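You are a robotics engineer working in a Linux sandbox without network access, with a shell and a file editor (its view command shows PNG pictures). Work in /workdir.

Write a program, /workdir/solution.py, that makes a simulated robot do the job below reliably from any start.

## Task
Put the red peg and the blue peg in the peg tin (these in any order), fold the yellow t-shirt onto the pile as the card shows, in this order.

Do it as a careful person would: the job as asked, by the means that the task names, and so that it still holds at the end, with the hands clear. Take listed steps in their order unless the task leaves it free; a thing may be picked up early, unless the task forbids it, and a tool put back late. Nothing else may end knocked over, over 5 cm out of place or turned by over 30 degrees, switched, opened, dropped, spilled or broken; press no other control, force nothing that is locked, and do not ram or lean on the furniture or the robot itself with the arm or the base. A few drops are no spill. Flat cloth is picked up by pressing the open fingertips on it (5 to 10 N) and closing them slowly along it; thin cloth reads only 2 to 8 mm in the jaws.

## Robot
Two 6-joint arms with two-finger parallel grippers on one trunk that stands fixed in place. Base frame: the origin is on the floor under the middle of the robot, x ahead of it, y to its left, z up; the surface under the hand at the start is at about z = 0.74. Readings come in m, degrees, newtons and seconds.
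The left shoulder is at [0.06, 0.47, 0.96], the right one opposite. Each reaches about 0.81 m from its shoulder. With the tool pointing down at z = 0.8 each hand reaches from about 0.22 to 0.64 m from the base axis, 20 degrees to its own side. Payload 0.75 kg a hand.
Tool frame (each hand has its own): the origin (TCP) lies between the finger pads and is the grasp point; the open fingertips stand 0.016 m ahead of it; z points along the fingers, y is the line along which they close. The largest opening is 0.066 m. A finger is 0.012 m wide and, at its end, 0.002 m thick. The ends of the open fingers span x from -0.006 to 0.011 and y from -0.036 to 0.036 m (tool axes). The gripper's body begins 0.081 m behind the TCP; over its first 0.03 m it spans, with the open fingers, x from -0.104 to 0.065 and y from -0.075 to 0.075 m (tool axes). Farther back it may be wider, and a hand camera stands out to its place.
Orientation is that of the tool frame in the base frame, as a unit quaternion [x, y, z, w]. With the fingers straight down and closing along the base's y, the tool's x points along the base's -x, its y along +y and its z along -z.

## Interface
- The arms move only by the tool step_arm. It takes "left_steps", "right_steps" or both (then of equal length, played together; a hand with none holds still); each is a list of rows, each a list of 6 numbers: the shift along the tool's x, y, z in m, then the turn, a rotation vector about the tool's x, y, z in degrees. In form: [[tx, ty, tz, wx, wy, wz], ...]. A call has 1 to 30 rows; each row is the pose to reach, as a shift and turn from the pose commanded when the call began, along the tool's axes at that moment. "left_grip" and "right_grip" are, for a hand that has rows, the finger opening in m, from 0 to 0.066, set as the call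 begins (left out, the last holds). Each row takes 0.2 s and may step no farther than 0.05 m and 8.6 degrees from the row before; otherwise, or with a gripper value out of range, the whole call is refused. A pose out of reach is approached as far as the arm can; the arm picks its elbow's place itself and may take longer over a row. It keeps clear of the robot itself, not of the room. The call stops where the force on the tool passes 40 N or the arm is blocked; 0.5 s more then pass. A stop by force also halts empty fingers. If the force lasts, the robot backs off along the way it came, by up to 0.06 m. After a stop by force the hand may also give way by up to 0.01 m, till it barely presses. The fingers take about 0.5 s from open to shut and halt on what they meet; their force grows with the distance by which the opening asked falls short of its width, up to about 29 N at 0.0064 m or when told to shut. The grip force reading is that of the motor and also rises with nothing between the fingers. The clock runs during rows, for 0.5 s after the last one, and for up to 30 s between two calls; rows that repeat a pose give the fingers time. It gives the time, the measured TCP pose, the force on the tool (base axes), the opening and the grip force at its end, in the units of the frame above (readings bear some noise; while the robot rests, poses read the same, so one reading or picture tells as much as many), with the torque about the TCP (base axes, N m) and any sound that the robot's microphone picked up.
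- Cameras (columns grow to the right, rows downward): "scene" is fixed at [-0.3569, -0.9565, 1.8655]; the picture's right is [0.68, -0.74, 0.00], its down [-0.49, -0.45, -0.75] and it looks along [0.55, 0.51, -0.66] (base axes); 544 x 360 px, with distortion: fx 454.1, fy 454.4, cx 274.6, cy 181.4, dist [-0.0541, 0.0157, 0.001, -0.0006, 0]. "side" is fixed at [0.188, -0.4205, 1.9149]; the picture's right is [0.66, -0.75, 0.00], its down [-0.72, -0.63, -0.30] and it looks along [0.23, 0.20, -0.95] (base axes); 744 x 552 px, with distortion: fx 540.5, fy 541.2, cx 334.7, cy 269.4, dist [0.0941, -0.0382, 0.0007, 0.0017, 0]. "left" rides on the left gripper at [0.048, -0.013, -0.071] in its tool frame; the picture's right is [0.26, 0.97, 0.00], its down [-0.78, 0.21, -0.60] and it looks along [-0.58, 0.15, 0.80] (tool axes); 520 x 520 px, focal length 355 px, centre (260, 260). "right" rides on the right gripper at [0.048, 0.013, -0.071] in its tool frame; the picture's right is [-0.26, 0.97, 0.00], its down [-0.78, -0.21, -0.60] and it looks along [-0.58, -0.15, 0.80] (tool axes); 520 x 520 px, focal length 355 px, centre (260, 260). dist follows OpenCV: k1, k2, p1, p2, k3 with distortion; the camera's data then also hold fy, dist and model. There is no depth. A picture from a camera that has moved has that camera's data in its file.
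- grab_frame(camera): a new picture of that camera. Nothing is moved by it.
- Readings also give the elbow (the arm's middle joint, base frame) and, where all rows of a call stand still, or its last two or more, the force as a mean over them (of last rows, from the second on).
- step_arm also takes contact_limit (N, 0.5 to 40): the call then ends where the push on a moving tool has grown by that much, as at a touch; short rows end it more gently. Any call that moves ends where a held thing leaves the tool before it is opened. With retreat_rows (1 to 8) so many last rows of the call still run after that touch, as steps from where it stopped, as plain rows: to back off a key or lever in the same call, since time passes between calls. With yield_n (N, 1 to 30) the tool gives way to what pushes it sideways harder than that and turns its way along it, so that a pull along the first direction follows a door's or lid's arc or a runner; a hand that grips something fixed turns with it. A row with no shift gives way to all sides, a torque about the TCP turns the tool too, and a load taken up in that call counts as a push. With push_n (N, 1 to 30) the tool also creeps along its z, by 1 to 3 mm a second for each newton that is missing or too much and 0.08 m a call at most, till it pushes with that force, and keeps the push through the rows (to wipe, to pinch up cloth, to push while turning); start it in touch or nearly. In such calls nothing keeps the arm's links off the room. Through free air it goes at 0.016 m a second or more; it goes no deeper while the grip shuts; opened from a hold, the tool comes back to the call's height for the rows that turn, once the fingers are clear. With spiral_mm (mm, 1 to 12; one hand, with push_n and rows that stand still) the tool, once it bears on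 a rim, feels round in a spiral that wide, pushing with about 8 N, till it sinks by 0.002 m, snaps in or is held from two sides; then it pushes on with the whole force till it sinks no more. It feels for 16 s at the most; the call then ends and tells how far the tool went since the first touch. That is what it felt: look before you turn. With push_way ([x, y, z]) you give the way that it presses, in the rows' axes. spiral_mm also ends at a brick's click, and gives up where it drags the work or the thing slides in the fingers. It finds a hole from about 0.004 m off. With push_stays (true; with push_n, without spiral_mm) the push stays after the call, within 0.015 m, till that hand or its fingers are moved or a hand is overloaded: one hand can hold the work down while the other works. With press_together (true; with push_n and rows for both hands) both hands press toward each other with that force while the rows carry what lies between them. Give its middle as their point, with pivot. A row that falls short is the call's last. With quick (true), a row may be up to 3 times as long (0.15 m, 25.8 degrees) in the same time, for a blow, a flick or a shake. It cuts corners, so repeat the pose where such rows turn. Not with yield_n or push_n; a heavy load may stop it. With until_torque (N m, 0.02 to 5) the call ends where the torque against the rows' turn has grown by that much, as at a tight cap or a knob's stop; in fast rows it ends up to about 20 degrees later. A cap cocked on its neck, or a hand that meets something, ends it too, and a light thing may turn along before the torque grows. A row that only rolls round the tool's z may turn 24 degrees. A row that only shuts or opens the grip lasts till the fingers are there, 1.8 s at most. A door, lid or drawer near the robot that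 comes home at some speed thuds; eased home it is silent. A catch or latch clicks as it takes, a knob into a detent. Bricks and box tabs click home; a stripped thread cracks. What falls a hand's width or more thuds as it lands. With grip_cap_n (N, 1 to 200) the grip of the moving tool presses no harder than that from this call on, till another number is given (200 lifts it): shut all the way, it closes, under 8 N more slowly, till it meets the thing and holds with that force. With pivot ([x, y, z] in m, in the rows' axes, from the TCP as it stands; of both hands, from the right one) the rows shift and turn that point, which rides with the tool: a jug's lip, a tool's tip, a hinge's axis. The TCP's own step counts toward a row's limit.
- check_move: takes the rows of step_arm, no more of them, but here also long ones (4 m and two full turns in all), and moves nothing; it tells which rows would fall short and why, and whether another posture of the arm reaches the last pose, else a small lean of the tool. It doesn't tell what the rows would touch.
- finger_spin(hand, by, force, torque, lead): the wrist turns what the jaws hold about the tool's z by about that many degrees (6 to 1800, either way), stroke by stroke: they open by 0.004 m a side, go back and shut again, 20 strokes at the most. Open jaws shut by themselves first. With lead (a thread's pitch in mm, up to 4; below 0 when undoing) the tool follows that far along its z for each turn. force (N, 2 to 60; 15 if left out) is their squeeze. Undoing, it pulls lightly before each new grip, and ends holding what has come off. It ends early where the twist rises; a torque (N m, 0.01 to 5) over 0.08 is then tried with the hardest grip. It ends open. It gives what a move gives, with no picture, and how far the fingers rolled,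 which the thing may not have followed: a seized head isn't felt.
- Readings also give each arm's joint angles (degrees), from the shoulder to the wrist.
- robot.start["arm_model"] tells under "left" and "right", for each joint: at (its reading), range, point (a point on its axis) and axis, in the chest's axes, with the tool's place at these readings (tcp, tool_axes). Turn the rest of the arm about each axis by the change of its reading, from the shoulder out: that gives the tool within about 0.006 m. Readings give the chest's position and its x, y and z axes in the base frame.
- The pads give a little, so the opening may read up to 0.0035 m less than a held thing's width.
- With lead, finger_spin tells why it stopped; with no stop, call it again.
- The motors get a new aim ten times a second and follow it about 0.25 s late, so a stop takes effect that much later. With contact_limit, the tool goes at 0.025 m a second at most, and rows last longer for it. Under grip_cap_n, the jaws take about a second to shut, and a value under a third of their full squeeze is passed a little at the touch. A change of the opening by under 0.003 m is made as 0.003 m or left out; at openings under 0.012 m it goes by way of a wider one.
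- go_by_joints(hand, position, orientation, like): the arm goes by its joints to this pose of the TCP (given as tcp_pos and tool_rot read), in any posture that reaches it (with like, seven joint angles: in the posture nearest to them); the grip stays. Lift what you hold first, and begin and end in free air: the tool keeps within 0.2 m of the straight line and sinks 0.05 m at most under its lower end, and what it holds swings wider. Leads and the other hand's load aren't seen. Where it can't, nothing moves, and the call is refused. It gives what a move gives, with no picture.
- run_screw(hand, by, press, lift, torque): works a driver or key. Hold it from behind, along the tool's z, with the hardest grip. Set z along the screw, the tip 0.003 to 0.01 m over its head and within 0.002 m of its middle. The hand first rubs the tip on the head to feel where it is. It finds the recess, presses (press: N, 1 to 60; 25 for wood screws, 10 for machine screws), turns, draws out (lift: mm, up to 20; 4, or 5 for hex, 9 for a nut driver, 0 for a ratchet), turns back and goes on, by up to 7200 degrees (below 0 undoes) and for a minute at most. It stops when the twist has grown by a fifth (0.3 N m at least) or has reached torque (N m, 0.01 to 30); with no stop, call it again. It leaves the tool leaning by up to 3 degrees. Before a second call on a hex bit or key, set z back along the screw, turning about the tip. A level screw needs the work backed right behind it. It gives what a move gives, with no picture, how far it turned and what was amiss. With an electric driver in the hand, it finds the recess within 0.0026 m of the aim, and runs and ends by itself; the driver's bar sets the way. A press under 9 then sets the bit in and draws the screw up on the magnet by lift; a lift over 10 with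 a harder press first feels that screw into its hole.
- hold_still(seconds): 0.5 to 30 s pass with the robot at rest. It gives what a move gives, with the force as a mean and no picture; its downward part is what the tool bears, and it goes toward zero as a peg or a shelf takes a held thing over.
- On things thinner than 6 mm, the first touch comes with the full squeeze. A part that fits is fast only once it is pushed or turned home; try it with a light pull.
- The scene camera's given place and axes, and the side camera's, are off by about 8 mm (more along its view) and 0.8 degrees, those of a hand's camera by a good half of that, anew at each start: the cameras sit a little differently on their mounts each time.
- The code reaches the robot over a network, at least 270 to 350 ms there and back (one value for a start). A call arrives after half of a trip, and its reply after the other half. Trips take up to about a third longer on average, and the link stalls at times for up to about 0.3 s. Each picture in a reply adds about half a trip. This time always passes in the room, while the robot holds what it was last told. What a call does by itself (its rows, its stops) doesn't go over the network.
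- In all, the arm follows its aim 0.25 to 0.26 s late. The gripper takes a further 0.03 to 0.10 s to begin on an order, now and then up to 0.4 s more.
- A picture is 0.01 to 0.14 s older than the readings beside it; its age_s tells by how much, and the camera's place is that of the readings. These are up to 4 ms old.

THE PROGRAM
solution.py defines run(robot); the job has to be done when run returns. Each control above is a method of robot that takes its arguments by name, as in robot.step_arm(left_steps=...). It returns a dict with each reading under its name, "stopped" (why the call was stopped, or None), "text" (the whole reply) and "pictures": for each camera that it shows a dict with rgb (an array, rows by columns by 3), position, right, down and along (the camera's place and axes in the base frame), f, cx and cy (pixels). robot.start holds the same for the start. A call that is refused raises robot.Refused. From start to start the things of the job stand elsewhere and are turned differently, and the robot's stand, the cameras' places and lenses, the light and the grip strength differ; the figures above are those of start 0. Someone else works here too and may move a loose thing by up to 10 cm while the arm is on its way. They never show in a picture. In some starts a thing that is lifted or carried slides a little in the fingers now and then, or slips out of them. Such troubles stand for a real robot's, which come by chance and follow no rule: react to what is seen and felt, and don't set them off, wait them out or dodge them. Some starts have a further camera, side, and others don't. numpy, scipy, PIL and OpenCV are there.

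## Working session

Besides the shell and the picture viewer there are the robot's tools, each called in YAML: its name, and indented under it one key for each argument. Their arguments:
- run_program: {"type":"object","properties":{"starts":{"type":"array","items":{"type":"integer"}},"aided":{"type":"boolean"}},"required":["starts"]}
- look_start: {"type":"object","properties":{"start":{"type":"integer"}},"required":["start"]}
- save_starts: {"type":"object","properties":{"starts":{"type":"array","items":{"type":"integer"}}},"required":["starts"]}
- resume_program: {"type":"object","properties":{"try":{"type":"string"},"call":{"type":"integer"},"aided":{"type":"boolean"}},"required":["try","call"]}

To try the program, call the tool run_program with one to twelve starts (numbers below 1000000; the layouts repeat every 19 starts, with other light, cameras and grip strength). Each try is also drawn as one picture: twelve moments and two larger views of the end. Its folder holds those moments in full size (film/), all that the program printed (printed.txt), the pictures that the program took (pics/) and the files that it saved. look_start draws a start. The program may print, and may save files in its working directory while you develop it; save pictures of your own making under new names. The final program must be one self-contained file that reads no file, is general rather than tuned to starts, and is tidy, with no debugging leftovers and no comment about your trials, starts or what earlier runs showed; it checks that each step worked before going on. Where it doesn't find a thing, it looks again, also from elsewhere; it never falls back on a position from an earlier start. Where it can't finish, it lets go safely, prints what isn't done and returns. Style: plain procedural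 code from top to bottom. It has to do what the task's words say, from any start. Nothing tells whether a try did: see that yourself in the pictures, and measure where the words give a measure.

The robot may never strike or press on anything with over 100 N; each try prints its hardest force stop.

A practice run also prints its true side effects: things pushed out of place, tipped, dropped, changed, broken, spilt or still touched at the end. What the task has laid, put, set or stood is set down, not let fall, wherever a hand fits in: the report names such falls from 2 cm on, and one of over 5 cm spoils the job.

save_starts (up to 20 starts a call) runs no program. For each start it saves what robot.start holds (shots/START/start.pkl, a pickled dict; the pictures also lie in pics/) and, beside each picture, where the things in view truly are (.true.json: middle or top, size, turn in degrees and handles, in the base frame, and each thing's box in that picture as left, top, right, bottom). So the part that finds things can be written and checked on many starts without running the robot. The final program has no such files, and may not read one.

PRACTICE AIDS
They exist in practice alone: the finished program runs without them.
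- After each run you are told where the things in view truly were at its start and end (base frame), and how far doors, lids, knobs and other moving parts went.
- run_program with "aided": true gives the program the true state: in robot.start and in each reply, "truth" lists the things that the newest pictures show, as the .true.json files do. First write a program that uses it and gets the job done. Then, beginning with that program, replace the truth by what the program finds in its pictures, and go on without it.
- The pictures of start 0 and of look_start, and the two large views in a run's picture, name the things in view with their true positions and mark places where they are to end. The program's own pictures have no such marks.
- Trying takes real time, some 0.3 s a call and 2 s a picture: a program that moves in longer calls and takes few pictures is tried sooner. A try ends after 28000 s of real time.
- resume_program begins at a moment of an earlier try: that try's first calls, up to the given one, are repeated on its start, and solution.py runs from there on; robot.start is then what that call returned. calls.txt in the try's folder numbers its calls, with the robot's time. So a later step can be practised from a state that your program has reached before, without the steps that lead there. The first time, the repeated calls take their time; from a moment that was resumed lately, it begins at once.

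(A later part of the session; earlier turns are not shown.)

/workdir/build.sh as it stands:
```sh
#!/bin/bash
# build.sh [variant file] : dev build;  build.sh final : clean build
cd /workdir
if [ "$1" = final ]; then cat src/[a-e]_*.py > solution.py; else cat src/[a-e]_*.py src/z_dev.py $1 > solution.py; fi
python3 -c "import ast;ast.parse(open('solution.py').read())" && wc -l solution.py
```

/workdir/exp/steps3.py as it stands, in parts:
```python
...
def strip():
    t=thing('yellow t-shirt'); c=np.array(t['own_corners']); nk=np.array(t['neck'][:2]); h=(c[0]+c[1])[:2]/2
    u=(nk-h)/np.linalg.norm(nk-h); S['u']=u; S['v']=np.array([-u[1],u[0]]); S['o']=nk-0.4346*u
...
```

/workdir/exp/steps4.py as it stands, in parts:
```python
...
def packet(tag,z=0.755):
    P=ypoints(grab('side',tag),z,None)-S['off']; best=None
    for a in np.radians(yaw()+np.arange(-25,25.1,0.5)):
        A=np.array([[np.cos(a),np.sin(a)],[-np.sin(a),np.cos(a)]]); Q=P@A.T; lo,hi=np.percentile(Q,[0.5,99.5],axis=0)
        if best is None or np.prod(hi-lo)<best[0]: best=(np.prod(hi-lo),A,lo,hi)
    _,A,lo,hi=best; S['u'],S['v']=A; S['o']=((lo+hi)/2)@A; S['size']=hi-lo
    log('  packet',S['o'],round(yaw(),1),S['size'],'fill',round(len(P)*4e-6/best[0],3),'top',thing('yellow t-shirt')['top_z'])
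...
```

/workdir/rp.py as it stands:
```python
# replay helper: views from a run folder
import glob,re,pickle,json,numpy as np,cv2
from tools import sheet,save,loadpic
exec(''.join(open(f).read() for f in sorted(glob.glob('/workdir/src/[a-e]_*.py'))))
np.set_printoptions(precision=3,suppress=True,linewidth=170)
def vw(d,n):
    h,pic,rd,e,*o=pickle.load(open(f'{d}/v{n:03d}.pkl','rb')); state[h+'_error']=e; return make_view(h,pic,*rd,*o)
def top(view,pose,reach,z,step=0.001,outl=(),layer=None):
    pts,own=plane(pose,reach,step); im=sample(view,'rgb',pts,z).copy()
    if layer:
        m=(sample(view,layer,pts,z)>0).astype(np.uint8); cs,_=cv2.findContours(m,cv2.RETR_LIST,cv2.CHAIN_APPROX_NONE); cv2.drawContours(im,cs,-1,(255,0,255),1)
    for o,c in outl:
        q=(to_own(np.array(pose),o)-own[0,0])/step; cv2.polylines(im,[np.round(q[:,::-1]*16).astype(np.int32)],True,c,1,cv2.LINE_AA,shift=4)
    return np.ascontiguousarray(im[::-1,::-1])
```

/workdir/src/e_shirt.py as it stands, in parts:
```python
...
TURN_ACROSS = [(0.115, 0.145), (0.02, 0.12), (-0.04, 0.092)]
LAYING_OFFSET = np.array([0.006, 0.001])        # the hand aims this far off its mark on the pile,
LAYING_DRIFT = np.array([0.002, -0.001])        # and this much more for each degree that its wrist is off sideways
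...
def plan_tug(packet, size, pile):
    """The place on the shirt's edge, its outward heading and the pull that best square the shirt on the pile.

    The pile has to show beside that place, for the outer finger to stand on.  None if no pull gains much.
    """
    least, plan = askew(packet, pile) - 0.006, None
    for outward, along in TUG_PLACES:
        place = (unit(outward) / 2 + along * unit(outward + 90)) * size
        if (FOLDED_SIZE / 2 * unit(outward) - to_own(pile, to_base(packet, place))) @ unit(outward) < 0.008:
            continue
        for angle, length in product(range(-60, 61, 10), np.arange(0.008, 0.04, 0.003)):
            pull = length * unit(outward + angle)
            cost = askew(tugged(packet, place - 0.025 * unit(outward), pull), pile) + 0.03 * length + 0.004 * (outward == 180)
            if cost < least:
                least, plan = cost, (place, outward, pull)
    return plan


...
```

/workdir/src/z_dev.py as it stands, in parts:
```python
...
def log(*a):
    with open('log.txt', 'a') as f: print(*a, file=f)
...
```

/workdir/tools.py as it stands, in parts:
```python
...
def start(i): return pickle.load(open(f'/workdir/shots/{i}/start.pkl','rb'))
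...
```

View /workdir/v/a.png

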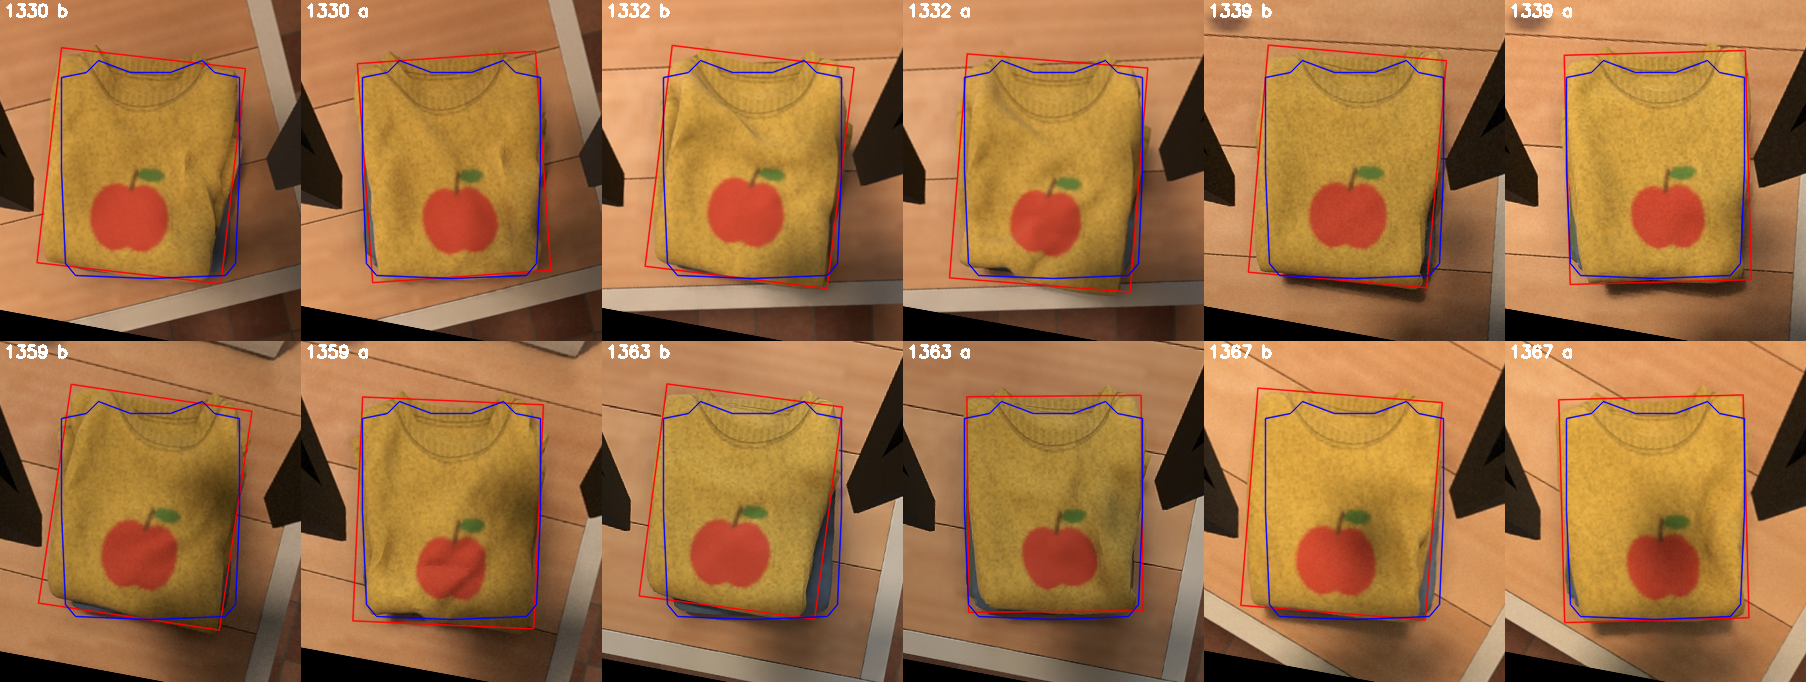

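```bash
cd /workdir && sed -i 's/0.004 \* (outward == 180)/0.007 * (outward == 180)/' src/e_shirt.py && python3 - <<'E'
import glob,re,numpy as np
R=[]
for f in sorted(glob.glob('/workdir/runs/0*/log.txt')):
    if f[14:17] not in ('041','045','052','057','058'): continue
    L=open(f).read()
    m=re.search(r'FINAL \[(.*?)\] (\S+) \[(.*?)\]',L)
    if not m: continue
    A=lambda s: np.array(s.split(),float)
    e=A(re.findall(r'ERR right \[(.*?)\]',L)[-1]); pile=A(re.findall(r'find_pile\(view\) -> \[(.*?)\]',L)[-1])
    pre=L[:m.start()]; pk=re.findall(r'measure_cloth\(.*?\) -> \(\[(.*?)\],\[(.*?)\]',pre)[-1]
    t=re.search(r'TURN (\S+) (\S+)',L); k=int(f.split('start')[1][:-8])
    R.append([k,k%19,*A(m.group(1)),float(m.group(2)),*e,*pile,A(pk[0])[2]-pile[2],float(t.group(1)),float(t.group(2))])
R=np.array(R); np.set_printoptions(suppress=True,precision=2,linewidth=200)
print(R[np.argsort(R[:,1],kind='stable')]); print(R.mean(0),R.std(0))
for j,n in ((2,'u'),(3,'v'),(4,'yaw')):
    print(n,[round(np.corrcoef(R[:,j],R[:,c])[0,1],2) for c in range(5,14)])
E
```

```text
[[1292.      0.      3.      4.     -2.      1.79   -0.48    1.03    0.34   -0.72  -13.74    0.92    0.     18.  ]
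 [1330.      0.      5.      9.     -6.5     1.93   -1.57    1.04    0.34   -0.71  -13.57   -0.54    0.     18.  ]
 [1349.      0.      2.      4.      0.      1.41   -1.16    1.35    0.34   -0.72  -13.72    1.08    0.     18.  ]
 [1236.      1.     -5.     -8.      4.5    -1.26    4.18   -1.92    0.39   -0.51   -4.64    0.38    0.     18.  ]
 [1255.      1.      3.     -3.     -2.5    -1.84    3.9    -1.93    0.39   -0.51   -4.84    1.86    0.     18.  ]
 [1293.      1.     -0.     11.     -2.     -1.66    4.91   -2.1     0.39   -0.51   -4.53    4.47    0.     18.  ]
 [1331.      1.     -4.      2.      4.5    -1.55    4.47   -1.96    0.39   -0.51   -4.26    0.95    0.     18.  ]
 [1350.      1.      3.      3.     -2.     -2.33    5.25   -1.39    0.39   -0.51   -4.45    3.22    0.     18.  ]
 [1294.      2.      6.      2.     -8.5    -0.82   -1.53    0.68    0.38   -0.64   -2.4    -1.49    0.     18.  ]
 [1313.      2.      2.     10.     -2.      0.27   -1.51    0.62    0.38   -0.64   -2.43   -2.58    0.     18.  ]
 [1332.      2.      4.      3.     -7.     -0.47   -1.55    0.78    0.38   -0.64   -2.49   -1.13    0.     18.  ]
 [1238.      3.     -3.     -0.      0.      2.95    1.06    0.58    0.51   -0.67   28.1     0.15    0.      6.  ]
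 [1295.      3.      3.      4.     -2.      2.47    0.9     0.26    0.52   -0.68   28.44    2.59    3.      6.  ]
 [1333.      3.      6.      1.     -1.5     2.23    1.44    1.06    0.52   -0.68   27.96    1.49    3.      6.  ]
 [1296.      4.      4.     15.     -9.      0.03   -3.01    1.04    0.45   -0.64   -7.8    -0.45    0.     18.  ]
 [1315.      4.      4.      8.     -4.5    -0.25   -2.96    0.59    0.45   -0.65   -8.1    -1.42    0.     18.  ]
 [1334.      4.      2.      3.     -4.      0.03   -2.23    0.8     0.45   -0.65   -8.24   -0.62    0.     18.  ]
 [1240.      5.      5.      4.      1.      3.18    0.38    0.57    0.36   -0.74   19.95    0.41    0.     18.  ]
 [1297.      5.      3.      9.      1.5     3.3     0.01    0.48    0.36   -0.74   20.      1.05    0.     18.  ]
 [1316.      5.      7.      3.     -2.5     2.15    0.06    1.09    0.36   -0.75   19.8     5.04    0.     18.  ]
 [1354.      5.      6.      6.     -1.5     3.22   -0.13    0.44    0.36   -0.74   19.85    0.68    0.     18.  ]
 [1373.      5.      5.      0.      3.5     2.7    -0.22    0.63    0.36   -0.74   19.7     1.88    0.     18.  ]
 [1392.      5.     -2.     -2.      6.5     3.42   -0.08    0.86    0.36   -0.74   20.24   -1.71    0.     18.  ]
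 [1241.      6.     -5.    -13.      7.      0.14    2.83    1.62    0.54   -0.69    5.4     1.53    3.      0.  ]
 [1298.      6.     -2.      5.      2.5     0.23    1.87    1.1     0.54   -0.69    5.48    0.98    0.      0.  ]
 [1336.      6.     -1.      3.      1.      0.25    2.41    1.56    0.54   -0.69    5.7     0.96    3.      0.  ]
 [1299.      7.     -1.      3.     -2.5     0.1     1.02   -2.46    0.45   -0.65   15.28    0.53    0.     18.  ]
 [1337.      7.      2.     -3.     -5.     -0.2     1.56   -0.75    0.45   -0.65   14.73   -0.02    0.     18.  ]
 [1243.      8.      0.     -7.      2.      0.94    0.87    1.37    0.4    -0.61  -25.46    0.41    0.     18.  ]
 [1300.      8.      3.      8.     -1.5     1.84    1.52    1.6     0.4    -0.61  -25.11   -0.49    0.     18.  ]
 [1338.      8.      1.     -9.      0.      1.4     0.88    1.55    0.4    -0.61  -25.2     0.27    0.     18.  ]
 [1301.      9.     10.      5.    -10.     -0.98   -0.79    5.21    0.52   -0.76    3.35   -1.05    6.      0.  ]
 [1320.      9.      1.      7.     -2.     -0.55   -0.66    4.74    0.52   -0.75    3.95   -0.51    6.      0.  ]
 [1339.      9.      4.      7.     -5.     -0.77   -0.82    4.66    0.52   -0.76    3.42   -0.34    6.      0.  ]
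 [1302.     10.     -1.     -7.      5.5    -1.04   -1.58    2.72    0.48   -0.61   12.96   -0.39    0.     18.  ]
 [1359.     10.      4.      5.     -8.5    -0.97   -1.21    2.2     0.48   -0.61   13.47   -2.08    0.     18.  ]
 [1246.     11.     -0.      3.     -3.     -1.98   -2.55    5.37    0.41   -0.68   -7.97   -0.41    0.     18.  ]
 [1303.     11.      4.      3.     -8.     -2.41   -2.64    5.62    0.41   -0.68   -7.42   -0.49    0.     18.  ]
 [1341.     11.      2.      4.     -3.5    -2.15   -2.76    5.11    0.41   -0.68   -7.45    0.07    0.     18.  ]
 [1304.     12.     -2.     -5.      3.5    -1.25    1.93   -3.65    0.37   -0.68    3.03   -0.72    0.     18.  ]
 [1361.     12.      4.     -4.     -0.5    -2.08    2.3    -3.91    0.37   -0.68    2.65    0.73    0.     18.  ]
 [1305.     13.      3.      0.     -2.5    -0.56   -0.38   -3.78    0.48   -0.71   20.59   -0.98    0.      6.  ]
 [1362.     13.      5.      5.     -4.     -0.5    -0.74   -3.99    0.48   -0.71   20.54    0.54    0.      6.  ]
 [1306.     14.      1.      4.      0.5    -0.4     0.35    0.02    0.41   -0.66   10.98    1.39    0.     18.  ]
 [1363.     14.     10.     12.     -7.5    -0.08    0.7     0.31    0.41   -0.66   10.99   -0.58    0.     18.  ]
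 [1250.     15.     17.     -5.     -1.5    -3.31    3.11    1.29    0.5    -0.57   21.93    1.53    0.     18.  ]
 [1307.     15.      1.     -0.     -1.     -3.46    3.23    2.2     0.5    -0.57   21.57    1.04    0.     18.  ]
 [1364.     15.      4.     -3.      1.5    -3.56    2.91    1.73    0.5    -0.57   21.75    1.51    3.     18.  ]
 [1308.     16.     -0.    -13.      8.     -1.04    1.5     5.62    0.47   -0.63   -2.58    1.77    0.     18.  ]
 [1346.     16.      0.      0.     -0.5    -1.05    1.6     5.28    0.47   -0.63   -2.88    1.1     0.     18.  ]
 [1271.     17.      5.      2.     -1.5    -1.22   -4.2    -3.21    0.46   -0.61   15.39   -5.88    0.     18.  ]
 [1290.     17.      9.     -3.     -3.5    -1.83   -4.15   -3.33    0.46   -0.61   14.97   -3.96    0.     18.  ]
 [1309.     17.      2.     -5.     -4.     -1.32   -3.56   -3.08    0.45   -0.61   15.08   -3.48    0.     18.  ]
 [1272.     18.      4.      8.     -5.5    -4.07   -3.94    0.96    0.51   -0.67   29.84   -3.85    0.      0.  ]
 [1291.     18.      5.     -3.     -3.     -4.31   -3.79    1.06    0.51   -0.67   29.45   -3.16    0.      0.  ]
 [1310.     18.     11.      6.     -2.5    -3.26   -3.92    0.22    0.51   -0.67   29.73   -2.29    0.      0.  ]
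 [1367.     18.      7.     13.     -4.5    -3.63   -3.82    0.91    0.51   -0.67   29.75   -2.79    0.      0.  ]]
[1311.35    8.35    2.91    1.95   -1.68   -0.39   -0.01    0.71    0.44   -0.66    6.79   -0.05    0.58   13.79] [37.83  5.68  3.95  6.02  4.03  1.99  2.46  2.49  0.06  0.07 14.98  1.96  1.53  7.19]
u [np.float64(-0.18), np.float64(-0.36), np.float64(0.02), np.float64(0.05), np.float64(-0.16), np.float64(0.3), np.float64(-0.19), np.float64(0.04), np.float64(-0.05)]
v [np.float64(0.1), np.float64(-0.31), np.float64(0.07), np.float64(-0.07), np.float64(-0.25), np.float64(0.03), np.float64(-0.11), np.float64(0.05), np.float64(-0.14)]
yaw [np.float64(0.22), np.float64(0.47), np.float64(-0.08), np.float64(-0.06), np.float64(0.11), np.float64(0.03), np.float64(0.33), np.float64(-0.08), np.float64(0.07)]
```

```bash
cd /workdir && sed -i 's/LAYING_OFFSET = np.array(\[0.006, 0.001\])        #/LAYING_OFFSET = np.array([0.004, 0.0])          #/' src/e_shirt.py && grep -n "LAYING_OFFSET =" src/e_shirt.py && ./build.sh && cat fin2.py
```

```text
16:LAYING_OFFSET = np.array([0.004, 0.0])          # the hand aims this far off its mark on the pile,
1216 solution.py
# fin2.py cols RUN_startK ... : last view on the pile
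import sys
from rp import *
ims=[]; cols=int(sys.argv[1]); res=0.0009
for a in sys.argv[2:]:
  for d in sorted(glob.glob(f'runs/{a}*')):
    L=open(d+'/log.txt').read().split('\n'); l=[l for l in L if 'measure_cloth' in l and '0.7940' in l]
    if not l: continue
    l=l[-1]; n=int(re.search(r'#(\d+)',l).group(1)); p=[float(x) for x in re.search(r'\[(.*?)\]',l).group(1).split()]
    state.clear(); v=vw(d,n); im=top(v,p,(0.135,0.125),PILE_TOP+.008,res,outl=[(to_base(p,np.array([(1,1),(1,-1),(-1,-1),(-1,1)])*[.1145,.0945]),(0,0,255))]); cv2.putText(im,d[5:].replace('start',''),(2,14),0,0.5,(0,255,0),1); ims.append(im)
while len(ims)%cols: ims.append(ims[0]*0)
cv2.imwrite('v/a.png',np.vstack([np.hstack(ims[i:i+cols]) for i in range(0,len(ims),cols)])[...,::-1])
```

run_program:
  starts: [1402,1403,1404,1405,1406,1407,1408,1410,1412,1415,1416,1423]

```text
start 1402: the program ran to its end; ended at 352 s after 220 calls; force stops 0; side effects: none; picture: runs/063_start1402/film.png
truly, at the start (base frame, m): red peg middle [0.292, 0.034, 0.748], turned 126.0 degrees; wash tin top [0.445, 0.17, 0.744], turned -90.0 degrees; blue peg middle [0.298, 0.289, 0.748], turned -153.0 degrees; yellow t-shirt middle [0.481, -0.18, 0.742], its own corners (two of the hem, then the upper outer ends) [[0.259, -0.358, 0.742], [0.241, -0.026, 0.742], [0.583, 0.078, 0.743], [0.609, -0.426, 0.743]], the middle of its top edge [0.684, -0.169, 0.742], 100% lying open; peg tin middle [0.445, 0.17, 0.757], turned -90.0 degrees
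truly, at the end (base frame, m): red peg middle [0.468, 0.174, 0.752], turned 89.0 degrees; wash tin top [0.444, 0.17, 0.744], turned -91.0 degrees; blue peg middle [0.431, 0.169, 0.752], turned -90.0 degrees; yellow t-shirt middle [0.492, -0.574, 0.796], its own corners (two of the hem, then the upper outer ends) [[0.566, -0.561, 0.79], [0.561, -0.539, 0.795], [0.525, -0.511, 0.792], [0.557, -0.59, 0.796]], the middle of its top edge [0.609, -0.538, 0.782], 27% lying open; folded blue t-shirt middle [0.498, -0.577, 0.771], turned -67.0 degrees; folded green t-shirt middle [0.506, -0.569, 0.75], turned -70.0 degrees; peg tin middle [0.444, 0.17, 0.757], turned -91.0 degrees
Done.

start 1403: the program ran to its end; ended at 336 s after 214 calls; force stops 1, the hardest at 42 N; side effects: none; picture: runs/063_start1403/film.png
truly, at the start (base frame, m): red peg middle [0.377, 0.029, 0.748], turned 54.0 degrees; wash tin top [0.346, 0.244, 0.744], turned -176.0 degrees; blue peg middle [0.294, 0.116, 0.748], turned 57.0 degrees; yellow t-shirt middle [0.481, -0.229, 0.742], its own corners (two of the hem, then the upper outer ends) [[0.259, -0.408, 0.742], [0.241, -0.075, 0.742], [0.583, 0.029, 0.743], [0.609, -0.476, 0.743]], the middle of its top edge [0.684, -0.219, 0.742], 100% lying open; peg tin middle [0.346, 0.244, 0.757], turned -176.0 degrees
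truly, at the end (base frame, m): red peg middle [0.341, 0.263, 0.752], turned 10.0 degrees; wash tin top [0.346, 0.244, 0.744], turned -176.0 degrees; blue peg middle [0.358, 0.235, 0.752], turned 6.0 degrees; yellow t-shirt middle [0.461, -0.612, 0.793], its own corners (two of the hem, then the upper outer ends) [[0.529, -0.552, 0.792], [0.514, -0.637, 0.795], [0.517, -0.564, 0.788], [0.522, -0.582, 0.796]], the middle of its top edge [0.586, -0.611, 0.783], 32% lying open; peg tin middle [0.346, 0.244, 0.757], turned -176.0 degrees; folded blue t-shirt middle [0.474, -0.64, 0.771], turned -92.0 degrees; folded green t-shirt middle [0.484, -0.633, 0.75], turned -96.0 degrees
Done.

start 1404: the program ran to its end; ended at 339 s after 210 calls; force stops 0; side effects: none; picture: runs/063_start1404/film.png
truly, at the start (base frame, m): red peg middle [0.328, 0.06, 0.748], turned -82.0 degrees; wash tin top [0.495, 0.12, 0.744], turned -90.0 degrees; blue peg middle [0.392, 0.129, 0.748], turned 123.0 degrees; yellow t-shirt middle [0.531, -0.23, 0.742], its own corners (two of the hem, then the upper outer ends) [[0.309, -0.408, 0.742], [0.291, -0.076, 0.742], [0.633, 0.028, 0.743], [0.659, -0.476, 0.743]], the middle of its top edge [0.734, -0.219, 0.742], 100% lying open; peg tin middle [0.495, 0.12, 0.757], turned -90.0 degrees
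truly, at the end (base frame, m): red peg middle [0.512, 0.123, 0.752], turned -89.0 degrees; wash tin top [0.488, 0.121, 0.744], turned -89.0 degrees; blue peg middle [0.474, 0.123, 0.752], turned 91.0 degrees; yellow t-shirt middle [0.447, -0.613, 0.795], its own corners (two of the hem, then the upper outer ends) [[0.529, -0.63, 0.79], [0.535, -0.602, 0.801], [0.493, -0.554, 0.79], [0.5, -0.65, 0.803]], the middle of its top edge [0.552, -0.563, 0.786], 27% lying open; folded blue t-shirt middle [0.455, -0.606, 0.771], turned -76.0 degrees; folded green t-shirt middle [0.465, -0.594, 0.75], turned -78.0 degrees
Done.

start 1405: the program ran to its end; ended at 366 s after 218 calls; force stops 0; side effects: none; picture: runs/063_start1405/film.png
truly, at the start (base frame, m): red peg middle [0.461, 0.207, 0.748], turned 179.0 degrees; wash tin top [0.545, 0.07, 0.744], turned -90.0 degrees; blue peg middle [0.437, 0.077, 0.748], turned 42.0 degrees; yellow t-shirt middle [0.581, -0.28, 0.742], its own corners (two of the hem, then the upper outer ends) [[0.359, -0.458, 0.742], [0.341, -0.126, 0.742], [0.683, -0.022, 0.743], [0.709, -0.526, 0.743]], the middle of its top edge [0.784, -0.269, 0.742], 100% lying open; peg tin middle [0.545, 0.07, 0.757], turned -90.0 degrees
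truly, at the end (base frame, m): red peg middle [0.521, 0.067, 0.752], turned -90.0 degrees; wash tin top [0.532, 0.073, 0.744], turned -87.0 degrees; blue peg middle [0.548, 0.073, 0.752], turned 89.0 degrees; yellow t-shirt middle [0.499, -0.677, 0.796], its own corners (two of the hem, then the upper outer ends) [[0.569, -0.624, 0.792], [0.558, -0.627, 0.798], [0.534, -0.622, 0.791], [0.549, -0.666, 0.795]], the middle of its top edge [0.597, -0.62, 0.783], 26% lying open; folded blue t-shirt middle [0.508, -0.669, 0.771], turned -61.0 degrees; folded green t-shirt middle [0.515, -0.665, 0.75], turned -64.0 degrees
Done.

start 1406: the program ran to its end; ended at 373 s after 227 calls; force stops 2, the hardest at 40 N; side effects: none; picture: runs/063_start1406/film.png
truly, at the start (base frame, m): red peg middle [0.324, 0.203, 0.748], turned -159.0 degrees; wash tin top [0.395, 0.07, 0.744], turned -90.0 degrees; blue peg middle [0.28, 0.014, 0.748], turned 105.0 degrees; yellow t-shirt middle [0.431, -0.28, 0.742], its own corners (two of the hem, then the upper outer ends) [[0.209, -0.458, 0.742], [0.191, -0.126, 0.742], [0.533, -0.022, 0.743], [0.559, -0.526, 0.743]], the middle of its top edge [0.634, -0.269, 0.742], 100% lying open; peg tin middle [0.395, 0.07, 0.757], turned -90.0 degrees
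truly, at the end (base frame, m): red peg middle [0.404, 0.065, 0.752], turned -94.0 degrees; wash tin top [0.385, 0.072, 0.744], turned -90.0 degrees; blue peg middle [0.371, 0.078, 0.752], turned 89.0 degrees; yellow t-shirt middle [0.332, -0.707, 0.795], its own corners (two of the hem, then the upper outer ends) [[0.378, -0.759, 0.79], [0.397, -0.734, 0.796], [0.392, -0.652, 0.782], [0.369, -0.76, 0.799]], the middle of its top edge [0.456, -0.722, 0.783], 28% lying open; folded blue t-shirt middle [0.344, -0.709, 0.771], turned -105.0 degrees; folded green t-shirt middle [0.354, -0.709, 0.75], turned -108.0 degrees
Done.

start 1407: the program ran to its end; ended at 380 s after 236 calls; force stops 0; side effects: none; picture: runs/063_start1407/film.png
truly, at the start (base frame, m): red peg middle [0.322, 0.293, 0.748], turned -81.0 degrees; wash tin top [0.445, 0.22, 0.744], turned -90.0 degrees; blue peg middle [0.41, 0.106, 0.748], turned 21.0 degrees; yellow t-shirt middle [0.481, -0.13, 0.742], its own corners (two of the hem, then the upper outer ends) [[0.259, -0.308, 0.742], [0.241, 0.024, 0.742], [0.583, 0.128, 0.743], [0.609, -0.376, 0.743]], the middle of its top edge [0.684, -0.119, 0.742], 100% lying open; peg tin middle [0.445, 0.22, 0.757], turned -90.0 degrees
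truly, at the end (base frame, m): red peg middle [0.424, 0.219, 0.752], turned -89.0 degrees; wash tin top [0.445, 0.22, 0.744], turned -90.0 degrees; blue peg middle [0.456, 0.221, 0.752], turned 91.0 degrees; yellow t-shirt middle [0.374, -0.51, 0.796], its own corners (two of the hem, then the upper outer ends) [[0.453, -0.514, 0.792], [0.452, -0.536, 0.794], [0.424, -0.465, 0.799], [0.414, -0.568, 0.798]], the middle of its top edge [0.495, -0.515, 0.783], 27% lying open; folded blue t-shirt middle [0.393, -0.515, 0.771], turned -94.0 degrees; folded green t-shirt middle [0.402, -0.515, 0.75], turned -97.0 degrees; peg tin middle [0.445, 0.22, 0.757], turned -90.0 degrees
Done.

start 1408: the program ran to its end; ended at 346 s after 218 calls; force stops 0; side effects: none; picture: runs/063_start1408/film.png
truly, at the start (base frame, m): red peg middle [0.291, 0.068, 0.748], turned -33.0 degrees; wash tin top [0.445, 0.12, 0.744], turned -90.0 degrees; blue peg middle [0.454, 0.281, 0.748], turned 5.0 degrees; yellow t-shirt middle [0.481, -0.229, 0.742], its own corners (two of the hem, then the upper outer ends) [[0.259, -0.408, 0.742], [0.241, -0.075, 0.742], [0.583, 0.029, 0.743], [0.609, -0.476, 0.743]], the middle of its top edge [0.684, -0.219, 0.742], 100% lying open; peg tin middle [0.445, 0.12, 0.757], turned -90.0 degrees
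truly, at the end (base frame, m): red peg middle [0.454, 0.127, 0.752], turned -90.0 degrees; wash tin top [0.437, 0.121, 0.744], turned -90.0 degrees; blue peg middle [0.422, 0.118, 0.752], turned 90.0 degrees; yellow t-shirt middle [0.369, -0.624, 0.795], its own corners (two of the hem, then the upper outer ends) [[0.46, -0.574, 0.787], [0.441, -0.658, 0.789], [0.42, -0.579, 0.791], [0.425, -0.633, 0.791]], the middle of its top edge [0.488, -0.638, 0.783], 29% lying open; folded blue t-shirt middle [0.379, -0.637, 0.771], turned -93.0 degrees; folded green t-shirt middle [0.389, -0.636, 0.75], turned -96.0 degrees; peg tin middle [0.437, 0.121, 0.757], turned -90.0 degrees
Done.

start 1410: the program ran to its end; ended at 352 s after 215 calls; force stops 0; side effects: none; picture: runs/063_start1410/film.png
truly, at the start (base frame, m): red peg middle [0.369, 0.033, 0.748], turned -163.0 degrees; wash tin top [0.418, 0.176, 0.744], turned -157.0 degrees; blue peg middle [0.268, 0.247, 0.748], turned 170.0 degrees; yellow t-shirt middle [0.481, -0.23, 0.742], its own corners (two of the hem, then the upper outer ends) [[0.259, -0.408, 0.742], [0.241, -0.076, 0.742], [0.583, 0.028, 0.743], [0.609, -0.476, 0.743]], the middle of its top edge [0.684, -0.219, 0.742], 100% lying open; peg tin middle [0.418, 0.176, 0.757], turned -157.0 degrees
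truly, at the end (base frame, m): red peg middle [0.41, 0.192, 0.752], turned -157.0 degrees; wash tin top [0.418, 0.176, 0.744], turned -157.0 degrees; blue peg middle [0.424, 0.166, 0.752], turned -155.0 degrees; yellow t-shirt middle [0.439, -0.632, 0.795], its own corners (two of the hem, then the upper outer ends) [[0.507, -0.653, 0.79], [0.508, -0.671, 0.787], [0.5, -0.603, 0.791], [0.48, -0.696, 0.798]], the middle of its top edge [0.526, -0.629, 0.783], 27% lying open; folded blue t-shirt middle [0.448, -0.641, 0.771], turned -98.0 degrees; folded green t-shirt middle [0.458, -0.644, 0.75], turned -101.0 degrees; peg tin middle [0.418, 0.176, 0.757], turned -157.0 degrees
Done.

start 1412: the program ran to its end; ended at 345 s after 210 calls; force stops 0; side effects: none; picture: runs/063_start1412/film.png
truly, at the start (base frame, m): red peg middle [0.369, 0.118, 0.748], turned -80.0 degrees; wash tin top [0.455, 0.08, 0.744], turned 83.0 degrees; blue peg middle [0.317, 0.175, 0.748], turned -79.0 degrees; yellow t-shirt middle [0.531, -0.279, 0.742], its own corners (two of the hem, then the upper outer ends) [[0.309, -0.458, 0.742], [0.291, -0.125, 0.742], [0.633, -0.021, 0.743], [0.659, -0.525, 0.743]], the middle of its top edge [0.734, -0.269, 0.742], 100% lying open; peg tin middle [0.455, 0.08, 0.757], turned 83.0 degrees
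truly, at the end (base frame, m): red peg middle [0.434, 0.086, 0.752], turned -99.0 degrees; wash tin top [0.455, 0.08, 0.744], turned 83.0 degrees; blue peg middle [0.465, 0.082, 0.752], turned -96.0 degrees; yellow t-shirt middle [0.534, -0.686, 0.797], its own corners (two of the hem, then the upper outer ends) [[0.609, -0.678, 0.792], [0.606, -0.697, 0.791], [0.586, -0.631, 0.798], [0.597, -0.711, 0.805]], the middle of its top edge [0.649, -0.658, 0.783], 27% lying open; folded blue t-shirt middle [0.545, -0.689, 0.771], turned -85.0 degrees; folded green t-shirt middle [0.557, -0.681, 0.75], turned -88.0 degrees
Done.

start 1415: the program ran to its end; ended at 326 s after 206 calls; force stops 0; side effects: none; picture: runs/063_start1415/film.png
truly, at the start (base frame, m): red peg middle [0.388, 0.013, 0.748], turned 99.0 degrees; wash tin top [0.495, 0.02, 0.744], turned -90.0 degrees; blue peg middle [0.402, 0.18, 0.748], turned -90.0 degrees; yellow t-shirt middle [0.531, -0.329, 0.742], its own corners (two of the hem, then the upper outer ends) [[0.309, -0.508, 0.742], [0.291, -0.175, 0.742], [0.633, -0.071, 0.743], [0.659, -0.575, 0.743]], the middle of its top edge [0.734, -0.319, 0.742], 100% lying open; peg tin middle [0.495, 0.02, 0.757], turned -90.0 degrees
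truly, at the end (base frame, m): red peg middle [0.471, 0.019, 0.752], turned 94.0 degrees; wash tin top [0.492, 0.02, 0.744], turned -89.0 degrees; blue peg middle [0.508, 0.023, 0.752], turned -93.0 degrees; yellow t-shirt middle [0.511, -0.748, 0.795], its own corners (two of the hem, then the upper outer ends) [[0.59, -0.662, 0.788], [0.58, -0.764, 0.789], [0.558, -0.691, 0.789], [0.563, -0.796, 0.797]], the middle of its top edge [0.635, -0.743, 0.783], 28% lying open
Done.

start 1416: the program ran to its end; ended at 346 s after 218 calls; force stops 0; side effects: none; picture: runs/063_start1416/film.png
truly, at the start (base frame, m): red peg middle [0.363, 0.332, 0.748], turned -107.0 degrees; wash tin top [0.445, 0.17, 0.744], turned -90.0 degrees; blue peg middle [0.348, 0.129, 0.748], turned -96.0 degrees; yellow t-shirt middle [0.481, -0.18, 0.742], its own corners (two of the hem, then the upper outer ends) [[0.259, -0.358, 0.742], [0.241, -0.026, 0.742], [0.583, 0.078, 0.743], [0.609, -0.426, 0.743]], the middle of its top edge [0.684, -0.169, 0.742], 100% lying open; peg tin middle [0.445, 0.17, 0.757], turned -90.0 degrees
truly, at the end (base frame, m): red peg middle [0.462, 0.172, 0.752], turned -91.0 degrees; wash tin top [0.441, 0.171, 0.744], turned -90.0 degrees; blue peg middle [0.428, 0.172, 0.752], turned -90.0 degrees; yellow t-shirt middle [0.473, -0.622, 0.796], its own corners (two of the hem, then the upper outer ends) [[0.548, -0.541, 0.791], [0.545, -0.604, 0.791], [0.504, -0.566, 0.79], [0.532, -0.667, 0.804]], the middle of its top edge [0.589, -0.609, 0.783], 27% lying open; folded blue t-shirt middle [0.481, -0.613, 0.771], turned -77.0 degrees; folded green t-shirt middle [0.491, -0.6, 0.75], turned -79.0 degrees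; peg tin middle [0.441, 0.171, 0.757], turned -90.0 degrees
Done.

start 1423: the program ran to its end; ended at 329 s after 207 calls; force stops 0; side effects: none; picture: runs/063_start1423/film.png
truly, at the start (base frame, m): red peg middle [0.328, 0.06, 0.748], turned -82.0 degrees; wash tin top [0.495, 0.12, 0.744], turned -90.0 degrees; blue peg middle [0.392, 0.129, 0.748], turned 123.0 degrees; yellow t-shirt middle [0.531, -0.229, 0.742], its own corners (two of the hem, then the upper outer ends) [[0.309, -0.408, 0.742], [0.291, -0.075, 0.742], [0.633, 0.029, 0.743], [0.659, -0.475, 0.743]], the middle of its top edge [0.734, -0.219, 0.742], 100% lying open; peg tin middle [0.495, 0.12, 0.757], turned -90.0 degrees
truly, at the end (base frame, m): red peg middle [0.51, 0.123, 0.752], turned -88.0 degrees; wash tin top [0.492, 0.121, 0.744], turned -90.0 degrees; blue peg middle [0.477, 0.129, 0.752], turned 91.0 degrees; yellow t-shirt middle [0.448, -0.626, 0.796], its own corners (two of the hem, then the upper outer ends) [[0.511, -0.63, 0.789], [0.514, -0.616, 0.793], [0.498, -0.577, 0.79], [0.517, -0.654, 0.8]], the middle of its top edge [0.565, -0.582, 0.783], 28% lying open; folded blue t-shirt middle [0.455, -0.606, 0.771], turned -76.0 degrees; folded green t-shirt middle [0.465, -0.594, 0.75], turned -78.0 degrees
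Done.
```

```bash
cd /workdir && python3 fin2.py 6 063 && python3 pf.py 63 2>&1 | head -30
```

```text
('fold_corner', -1, 1, 'True') 12
('fold_corner', 1, 1, 'True') 11
('fold_corner', 1, 2, 'True') 1
('fold_sleeve', -1, 1, 'True') 12
('fold_sleeve', 1, 1, 'True') 12
063_start1405 18 ('fold_corner', 1, 'True') [-3.7 -4.1  0.9] [(0.0012, 11.2, 9.6, 11.3, 0.7576, 0.0396), (0.0021, 11.0, 3.6, 6.3, 0.7582, 0.0408)]
fold_corner -1 12
[[ 2.0000e-03  8.1000e+00  9.0000e+00 -8.0000e-01  7.5640e-01  3.9400e-02
  -4.0667e+00 -4.4720e+00 -3.7426e+00]
 [ 2.1000e-03  8.9250e+00  1.0265e+01  4.9750e+00  7.5660e-01  3.9400e-02
  -3.8562e+00 -4.2583e+00 -3.5934e+00]
 [ 2.4000e-03  1.2050e+01  1.4200e+01  1.2200e+01  7.5780e-01  3.9600e-02
  -7.8500e-01 -1.4821e+00  9.1100e-01]
 [ 1.9700e-02  1.7735e+01  2.9540e+01  1.8725e+01  7.5920e-01  4.2200e-02
   1.3129e+00  3.3172e+00  4.7445e+00]
 [ 3.9500e-02  1.9000e+01  3.2400e+01  1.9000e+01  7.5940e-01  4.2500e-02
   2.4738e+00  4.2240e+00  4.8444e+00]]
fold_corner 1 12
[[ 1.2000e-03  8.4000e+00  6.6000e+00  6.5000e+00  7.5620e-01  3.8900e-02
  -4.0667e+00 -4.4720e+00 -3.7426e+00]
 [ 1.6000e-03  9.2800e+00  6.8750e+00  7.5450e+00  7.5660e-01  3.9000e-02
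  -3.8562e+00 -4.2583e+00 -3.5934e+00]
 [ 2.3000e-03  1.0550e+01  9.2500e+00  1.1000e+01  7.5800e-01  3.9300e-02
  -7.8500e-01 -1.4821e+00  9.1100e-01]
 [ 3.4000e-03  1.4170e+01  1.1015e+01  1.3245e+01  7.6050e-01  3.9700e-02
   1.3129e+00  3.3172e+00  4.7445e+00]
 [ 3.5000e-03  1.4500e+01  1.1400e+01  1.3300e+01  7.6120e-01  3.9700e-02
   2.4738e+00  4.2240e+00  4.8444e+00]]
fold_sleeve -1 12
[[ 2.5000e-03  7.8000e+00  8.8000e+00  7.7000e+00  7.5680e-01  3.9300e-02
```

View /workdir/v/a.png

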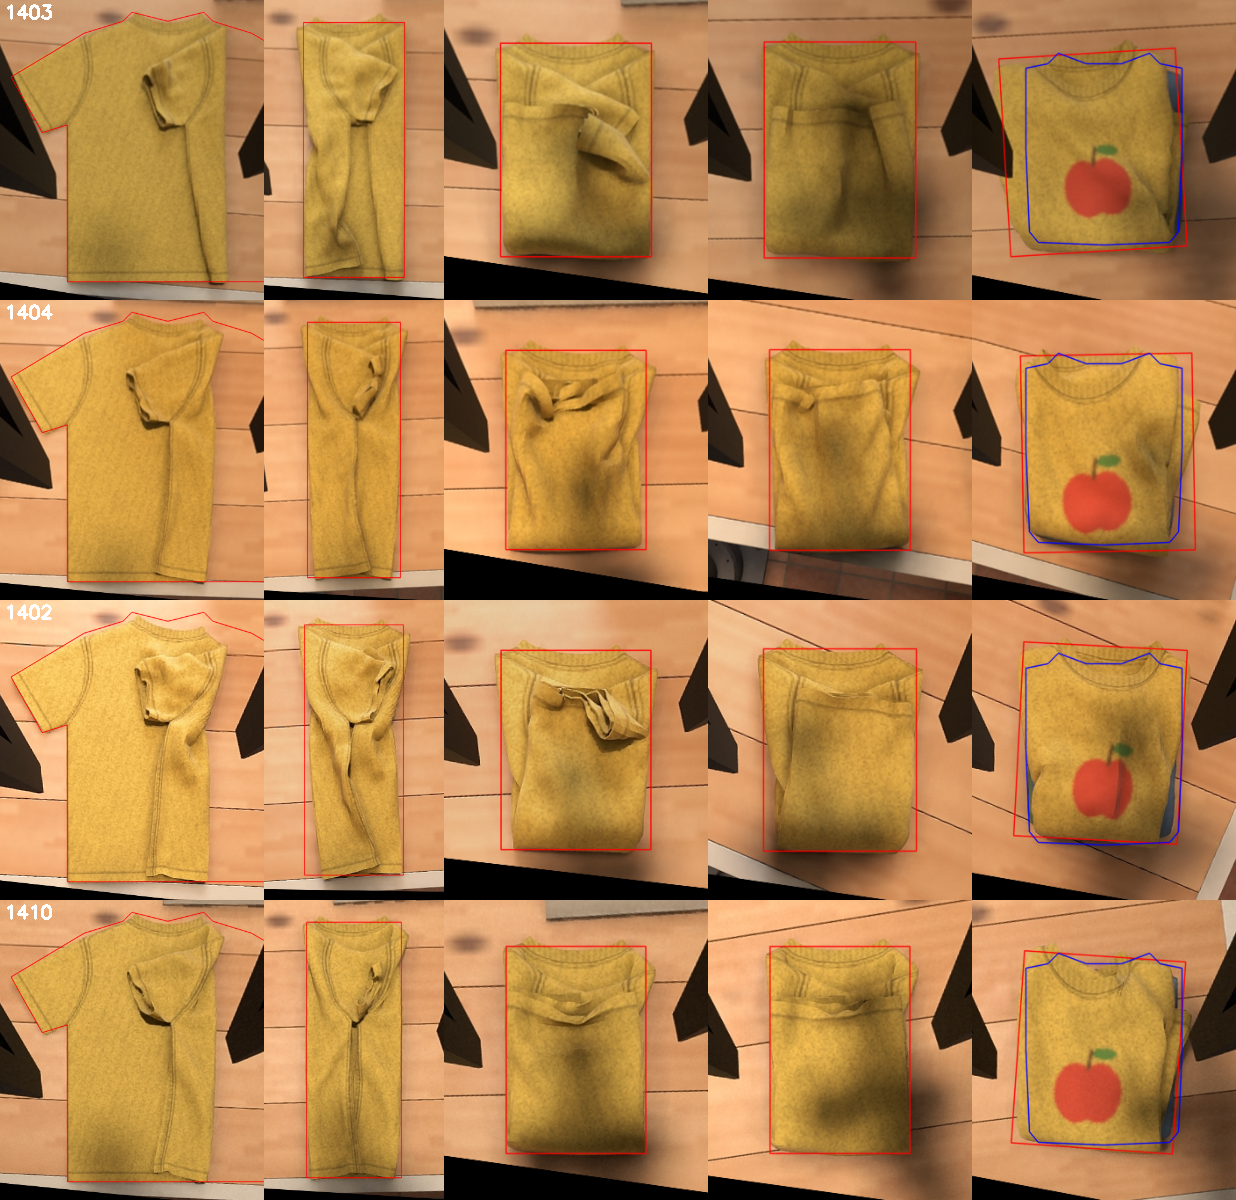

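```bash
cd /workdir; grep -H "FINAL\| tug(" runs/063*/log.txt | cut -c6-140; grep -B6 -A12 "STOP.*force" runs/063_start1403/log.txt | cut -c1-200; grep -B4 -A4 "STOP.*force" runs/063_start1406/log.txt | cut -c1-200
```

```text
063_start1402/log.txt:FINAL [8. 4.] -3.0 [221. 187.] 0.815 askew 13
063_start1403/log.txt:FINAL [-3. 13.] 3.5 [225. 201.] 0.905 askew 19
063_start1404/log.txt:FINAL [-3. -4.] 1.0 [224. 195.] 0.784 askew 6
063_start1405/log.txt:FINAL [-1. -1.] -1.5 [218. 182.] 0.945 askew 4
063_start1406/log.txt:FINAL [ 1. -1.] 2.5 [223. 186.] 0.832 askew 6
063_start1407/log.txt:FINAL [-5.  4.] -1.5 [224. 176.] 0.948 askew 7
063_start1408/log.txt:FINAL [-0.  9.] -2.5 [226. 197.] 0.842 askew 13
063_start1410/log.txt:FINAL [-3.  6.] -4.0 [219. 184.] 0.916 askew 14
063_start1412/log.txt:FINAL [0. 3.] 0.0 [216. 187.] 0.9 askew 3
063_start1415/log.txt:FINAL [2. 3.] -3.5 [225. 186.] 0.836 askew 10
063_start1416/log.txt:FINAL [ 0. -4.] -5.5 [221. 185.] 0.834 askew 15
063_start1423/log.txt:FINAL [ -0. -13.] -1.0 [232. 177.] 0.839 askew 15
      mv t=118.7 #80 p=[ 0.3023 -0.397   0.7719] d=[4 5 4] F=[1.5, 1.3, 3.5] gap=0.04  
      mv t=120.1 #81 p=[ 0.298  -0.3993  0.7596] d=[3 6 5] F=[2.9, 0.9, 4.6] gap=0.04  
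      mv t=121.1 #82 p=[ 0.2978 -0.3993  0.7573] d=[3 6 4] F=[0.4, 0.5, 5.6] gap=0.04  
      mv t=122.1 #83 p=[ 0.2979 -0.3995  0.757 ] d=[3 5 6] F=[-3.3, -0.4, 19.0] gap=0.04  
122.1 #83 press([ 0.298 -0.402  0.756],#,6) -> [-0.003 -0.003 -0.005]
      mv t=123.7 #84 p=[ 0.2988 -0.3977  0.7569] d=[  5 -13   6] F=[-10.9, -20.7, 32.4] gap=0.0425  
      mv t=124.8 #85 p=[ 0.3021 -0.3963  0.7573] d=[0 0 0] F=[3.1, 1.7, -0.8] gap=0.0395 STOP stopped in row 1 (right hand): the force on the tool passed its limit at 42 N (the readings are from after
      mv t=127.8 #86 p=[ 0.2858 -0.2493  0.7704] d=[-4 -7 -1] F=[-4.6, -3.4, 2.8] gap=0.0393  
      mv t=129.5 #87 p=[ 0.2853 -0.2171  0.7742] d=[-3 -5 -1] F=[-4.9, -5.1, 2.5] gap=0.0203  
      mv t=130.7 #88 p=[ 0.2822 -0.2197  0.8158] d=[-6 -7 -9] F=[-0.4, -0.7, -5.8] gap=0.0203  
130.7 #88 fold_corner([ 0.255 -0.243  2.896],-1) -> True
      mv t=133.1 #89 p=[ 0.4971 -0.3932  0.8481] d=[-9 -3 -8] F=[-7.9, -1.3, -0.5] gap=0.0658  
133.1 #90 find_sleeve(view,[  0.285  -0.115 -14.104],-1,range(-18, 19, 3)) -> [ 0.257 -0.235  1.241]
      mv t=135.2 #91 p=[ 0.5651 -0.456   0.7781] d=[-5 -1 -8] F=[-10.8, -0.4, 2.2] gap=0.0398  
      mv t=136.5 #92 p=[ 0.5658 -0.4558  0.7618] d=[-4 -1 -6] F=[-8.1, 0.5, 2.3] gap=0.0398  
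      mv t=137.9 #93 p=[ 0.5698 -0.4558  0.7577] d=[-3 -1  6] F=[-10.2, -0.1, 14.6] gap=0.0395  
137.9 #93 press([ 0.57  -0.455  0.756],#,6) -> [ 0.003  0.    -0.004]
      mv t=139.5 #94 p=[ 0.5825 -0.4487  0.7573] d=[  1 -12   6] F=[-10.8, -3.9, 13.0] gap=0.0393  
      mv t=141.3 #95 p=[ 0.5836 -0.4369  0.7577] d=[2 0 6] F=[-9.5, 0.0, 13.1] gap=0.0025  
      mv t=239.2 #148 p=[ 0.2858 -0.2838  0.7622] d=[4 3 5] F=[1.5, 1.6, 4.8] gap=0.0659  
      mv t=240.3 #149 p=[ 0.2856 -0.2837  0.762 ] d=[4 3 6] F=[-0.1, 1.3, 13.1] gap=0.066  
240.3 #149 press([ 0.284 -0.286  0.761],#,5.5000) -> [-0.003 -0.002 -0.005]
      mv t=241.4 #150 p=[ 0.281  -0.2829  0.7608] d=[-4  4  6] F=[-12.8, -2.9, 23.1] gap=0.0524  
      mv t=242.9 #151 p=[ 0.2785 -0.2817  0.7595] d=[0 0 0] F=[-1.1, 0.1, 2.2] gap=0.037 STOP stopped in row 1 (right hand): the force on the tool passed its limit at 40 N (the readings are from after
      mv t=244.4 #152 p=[ 0.2874 -0.2826  0.7596] d=[0 0 0] F=[3.5, 1.7, 1.7] gap=0.0233 STOP stopped in row 1 (right hand): the force on the tool passed its limit at 40 N (the readings are from after
      mv t=245.5 #153 p=[ 0.2889 -0.2822  0.7595] d=[-7  5  4] F=[-6.4, -1.0, 15.9] gap=0.0154  
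      mv t=247.0 #154 p=[ 0.2929 -0.2816  0.7605] d=[-6  5  5] F=[-8.0, -2.8, 17.7] gap=0.0074  
247.0 #154 pinch_edge([ 0.261 -0.286  0.741],[1.    0.012 0.   ],#,0.8000,#) -> [ 0.301 -0.285  0.741]
      mv t=249.3 #155 p=[ 0.3795 -0.2805  0.8769] d=[-7  2 -4] F=[-7.5, -3.4, -0.4] gap=0.0068  
```

```bash
cd /workdir && python3 - <<'E'
import glob,cv2,numpy as np
rows=[]
for k in (1403,1404,1402,1410):
    d=f'runs/063_start{k}'
    fs=sorted(glob.glob(d+'/o*half.png'))[-1:]+sorted(glob.glob(d+'/o*strip.png'))+sorted(glob.glob(d+'/o*packet.png'))[:1]+sorted(glob.glob(d+'/o*packet.png'))[-1:]+sorted(glob.glob(d+'/o*final.png'))
    ims=[cv2.imread(f) for f in fs]; ims=[cv2.resize(i,(int(i.shape[1]*300/i.shape[0]),300)) for i in ims]
    r=np.hstack(ims); cv2.putText(r,str(k),(4,18),0,0.6,(255,255,255),2); rows.append(r)
W=max(r.shape[1] for r in rows)
cv2.imwrite('v/a.png',np.vstack([np.pad(r,((0,0),(0,W-r.shape[1]),(0,0))) for r in rows]))
E
```

```text
(no output)
```

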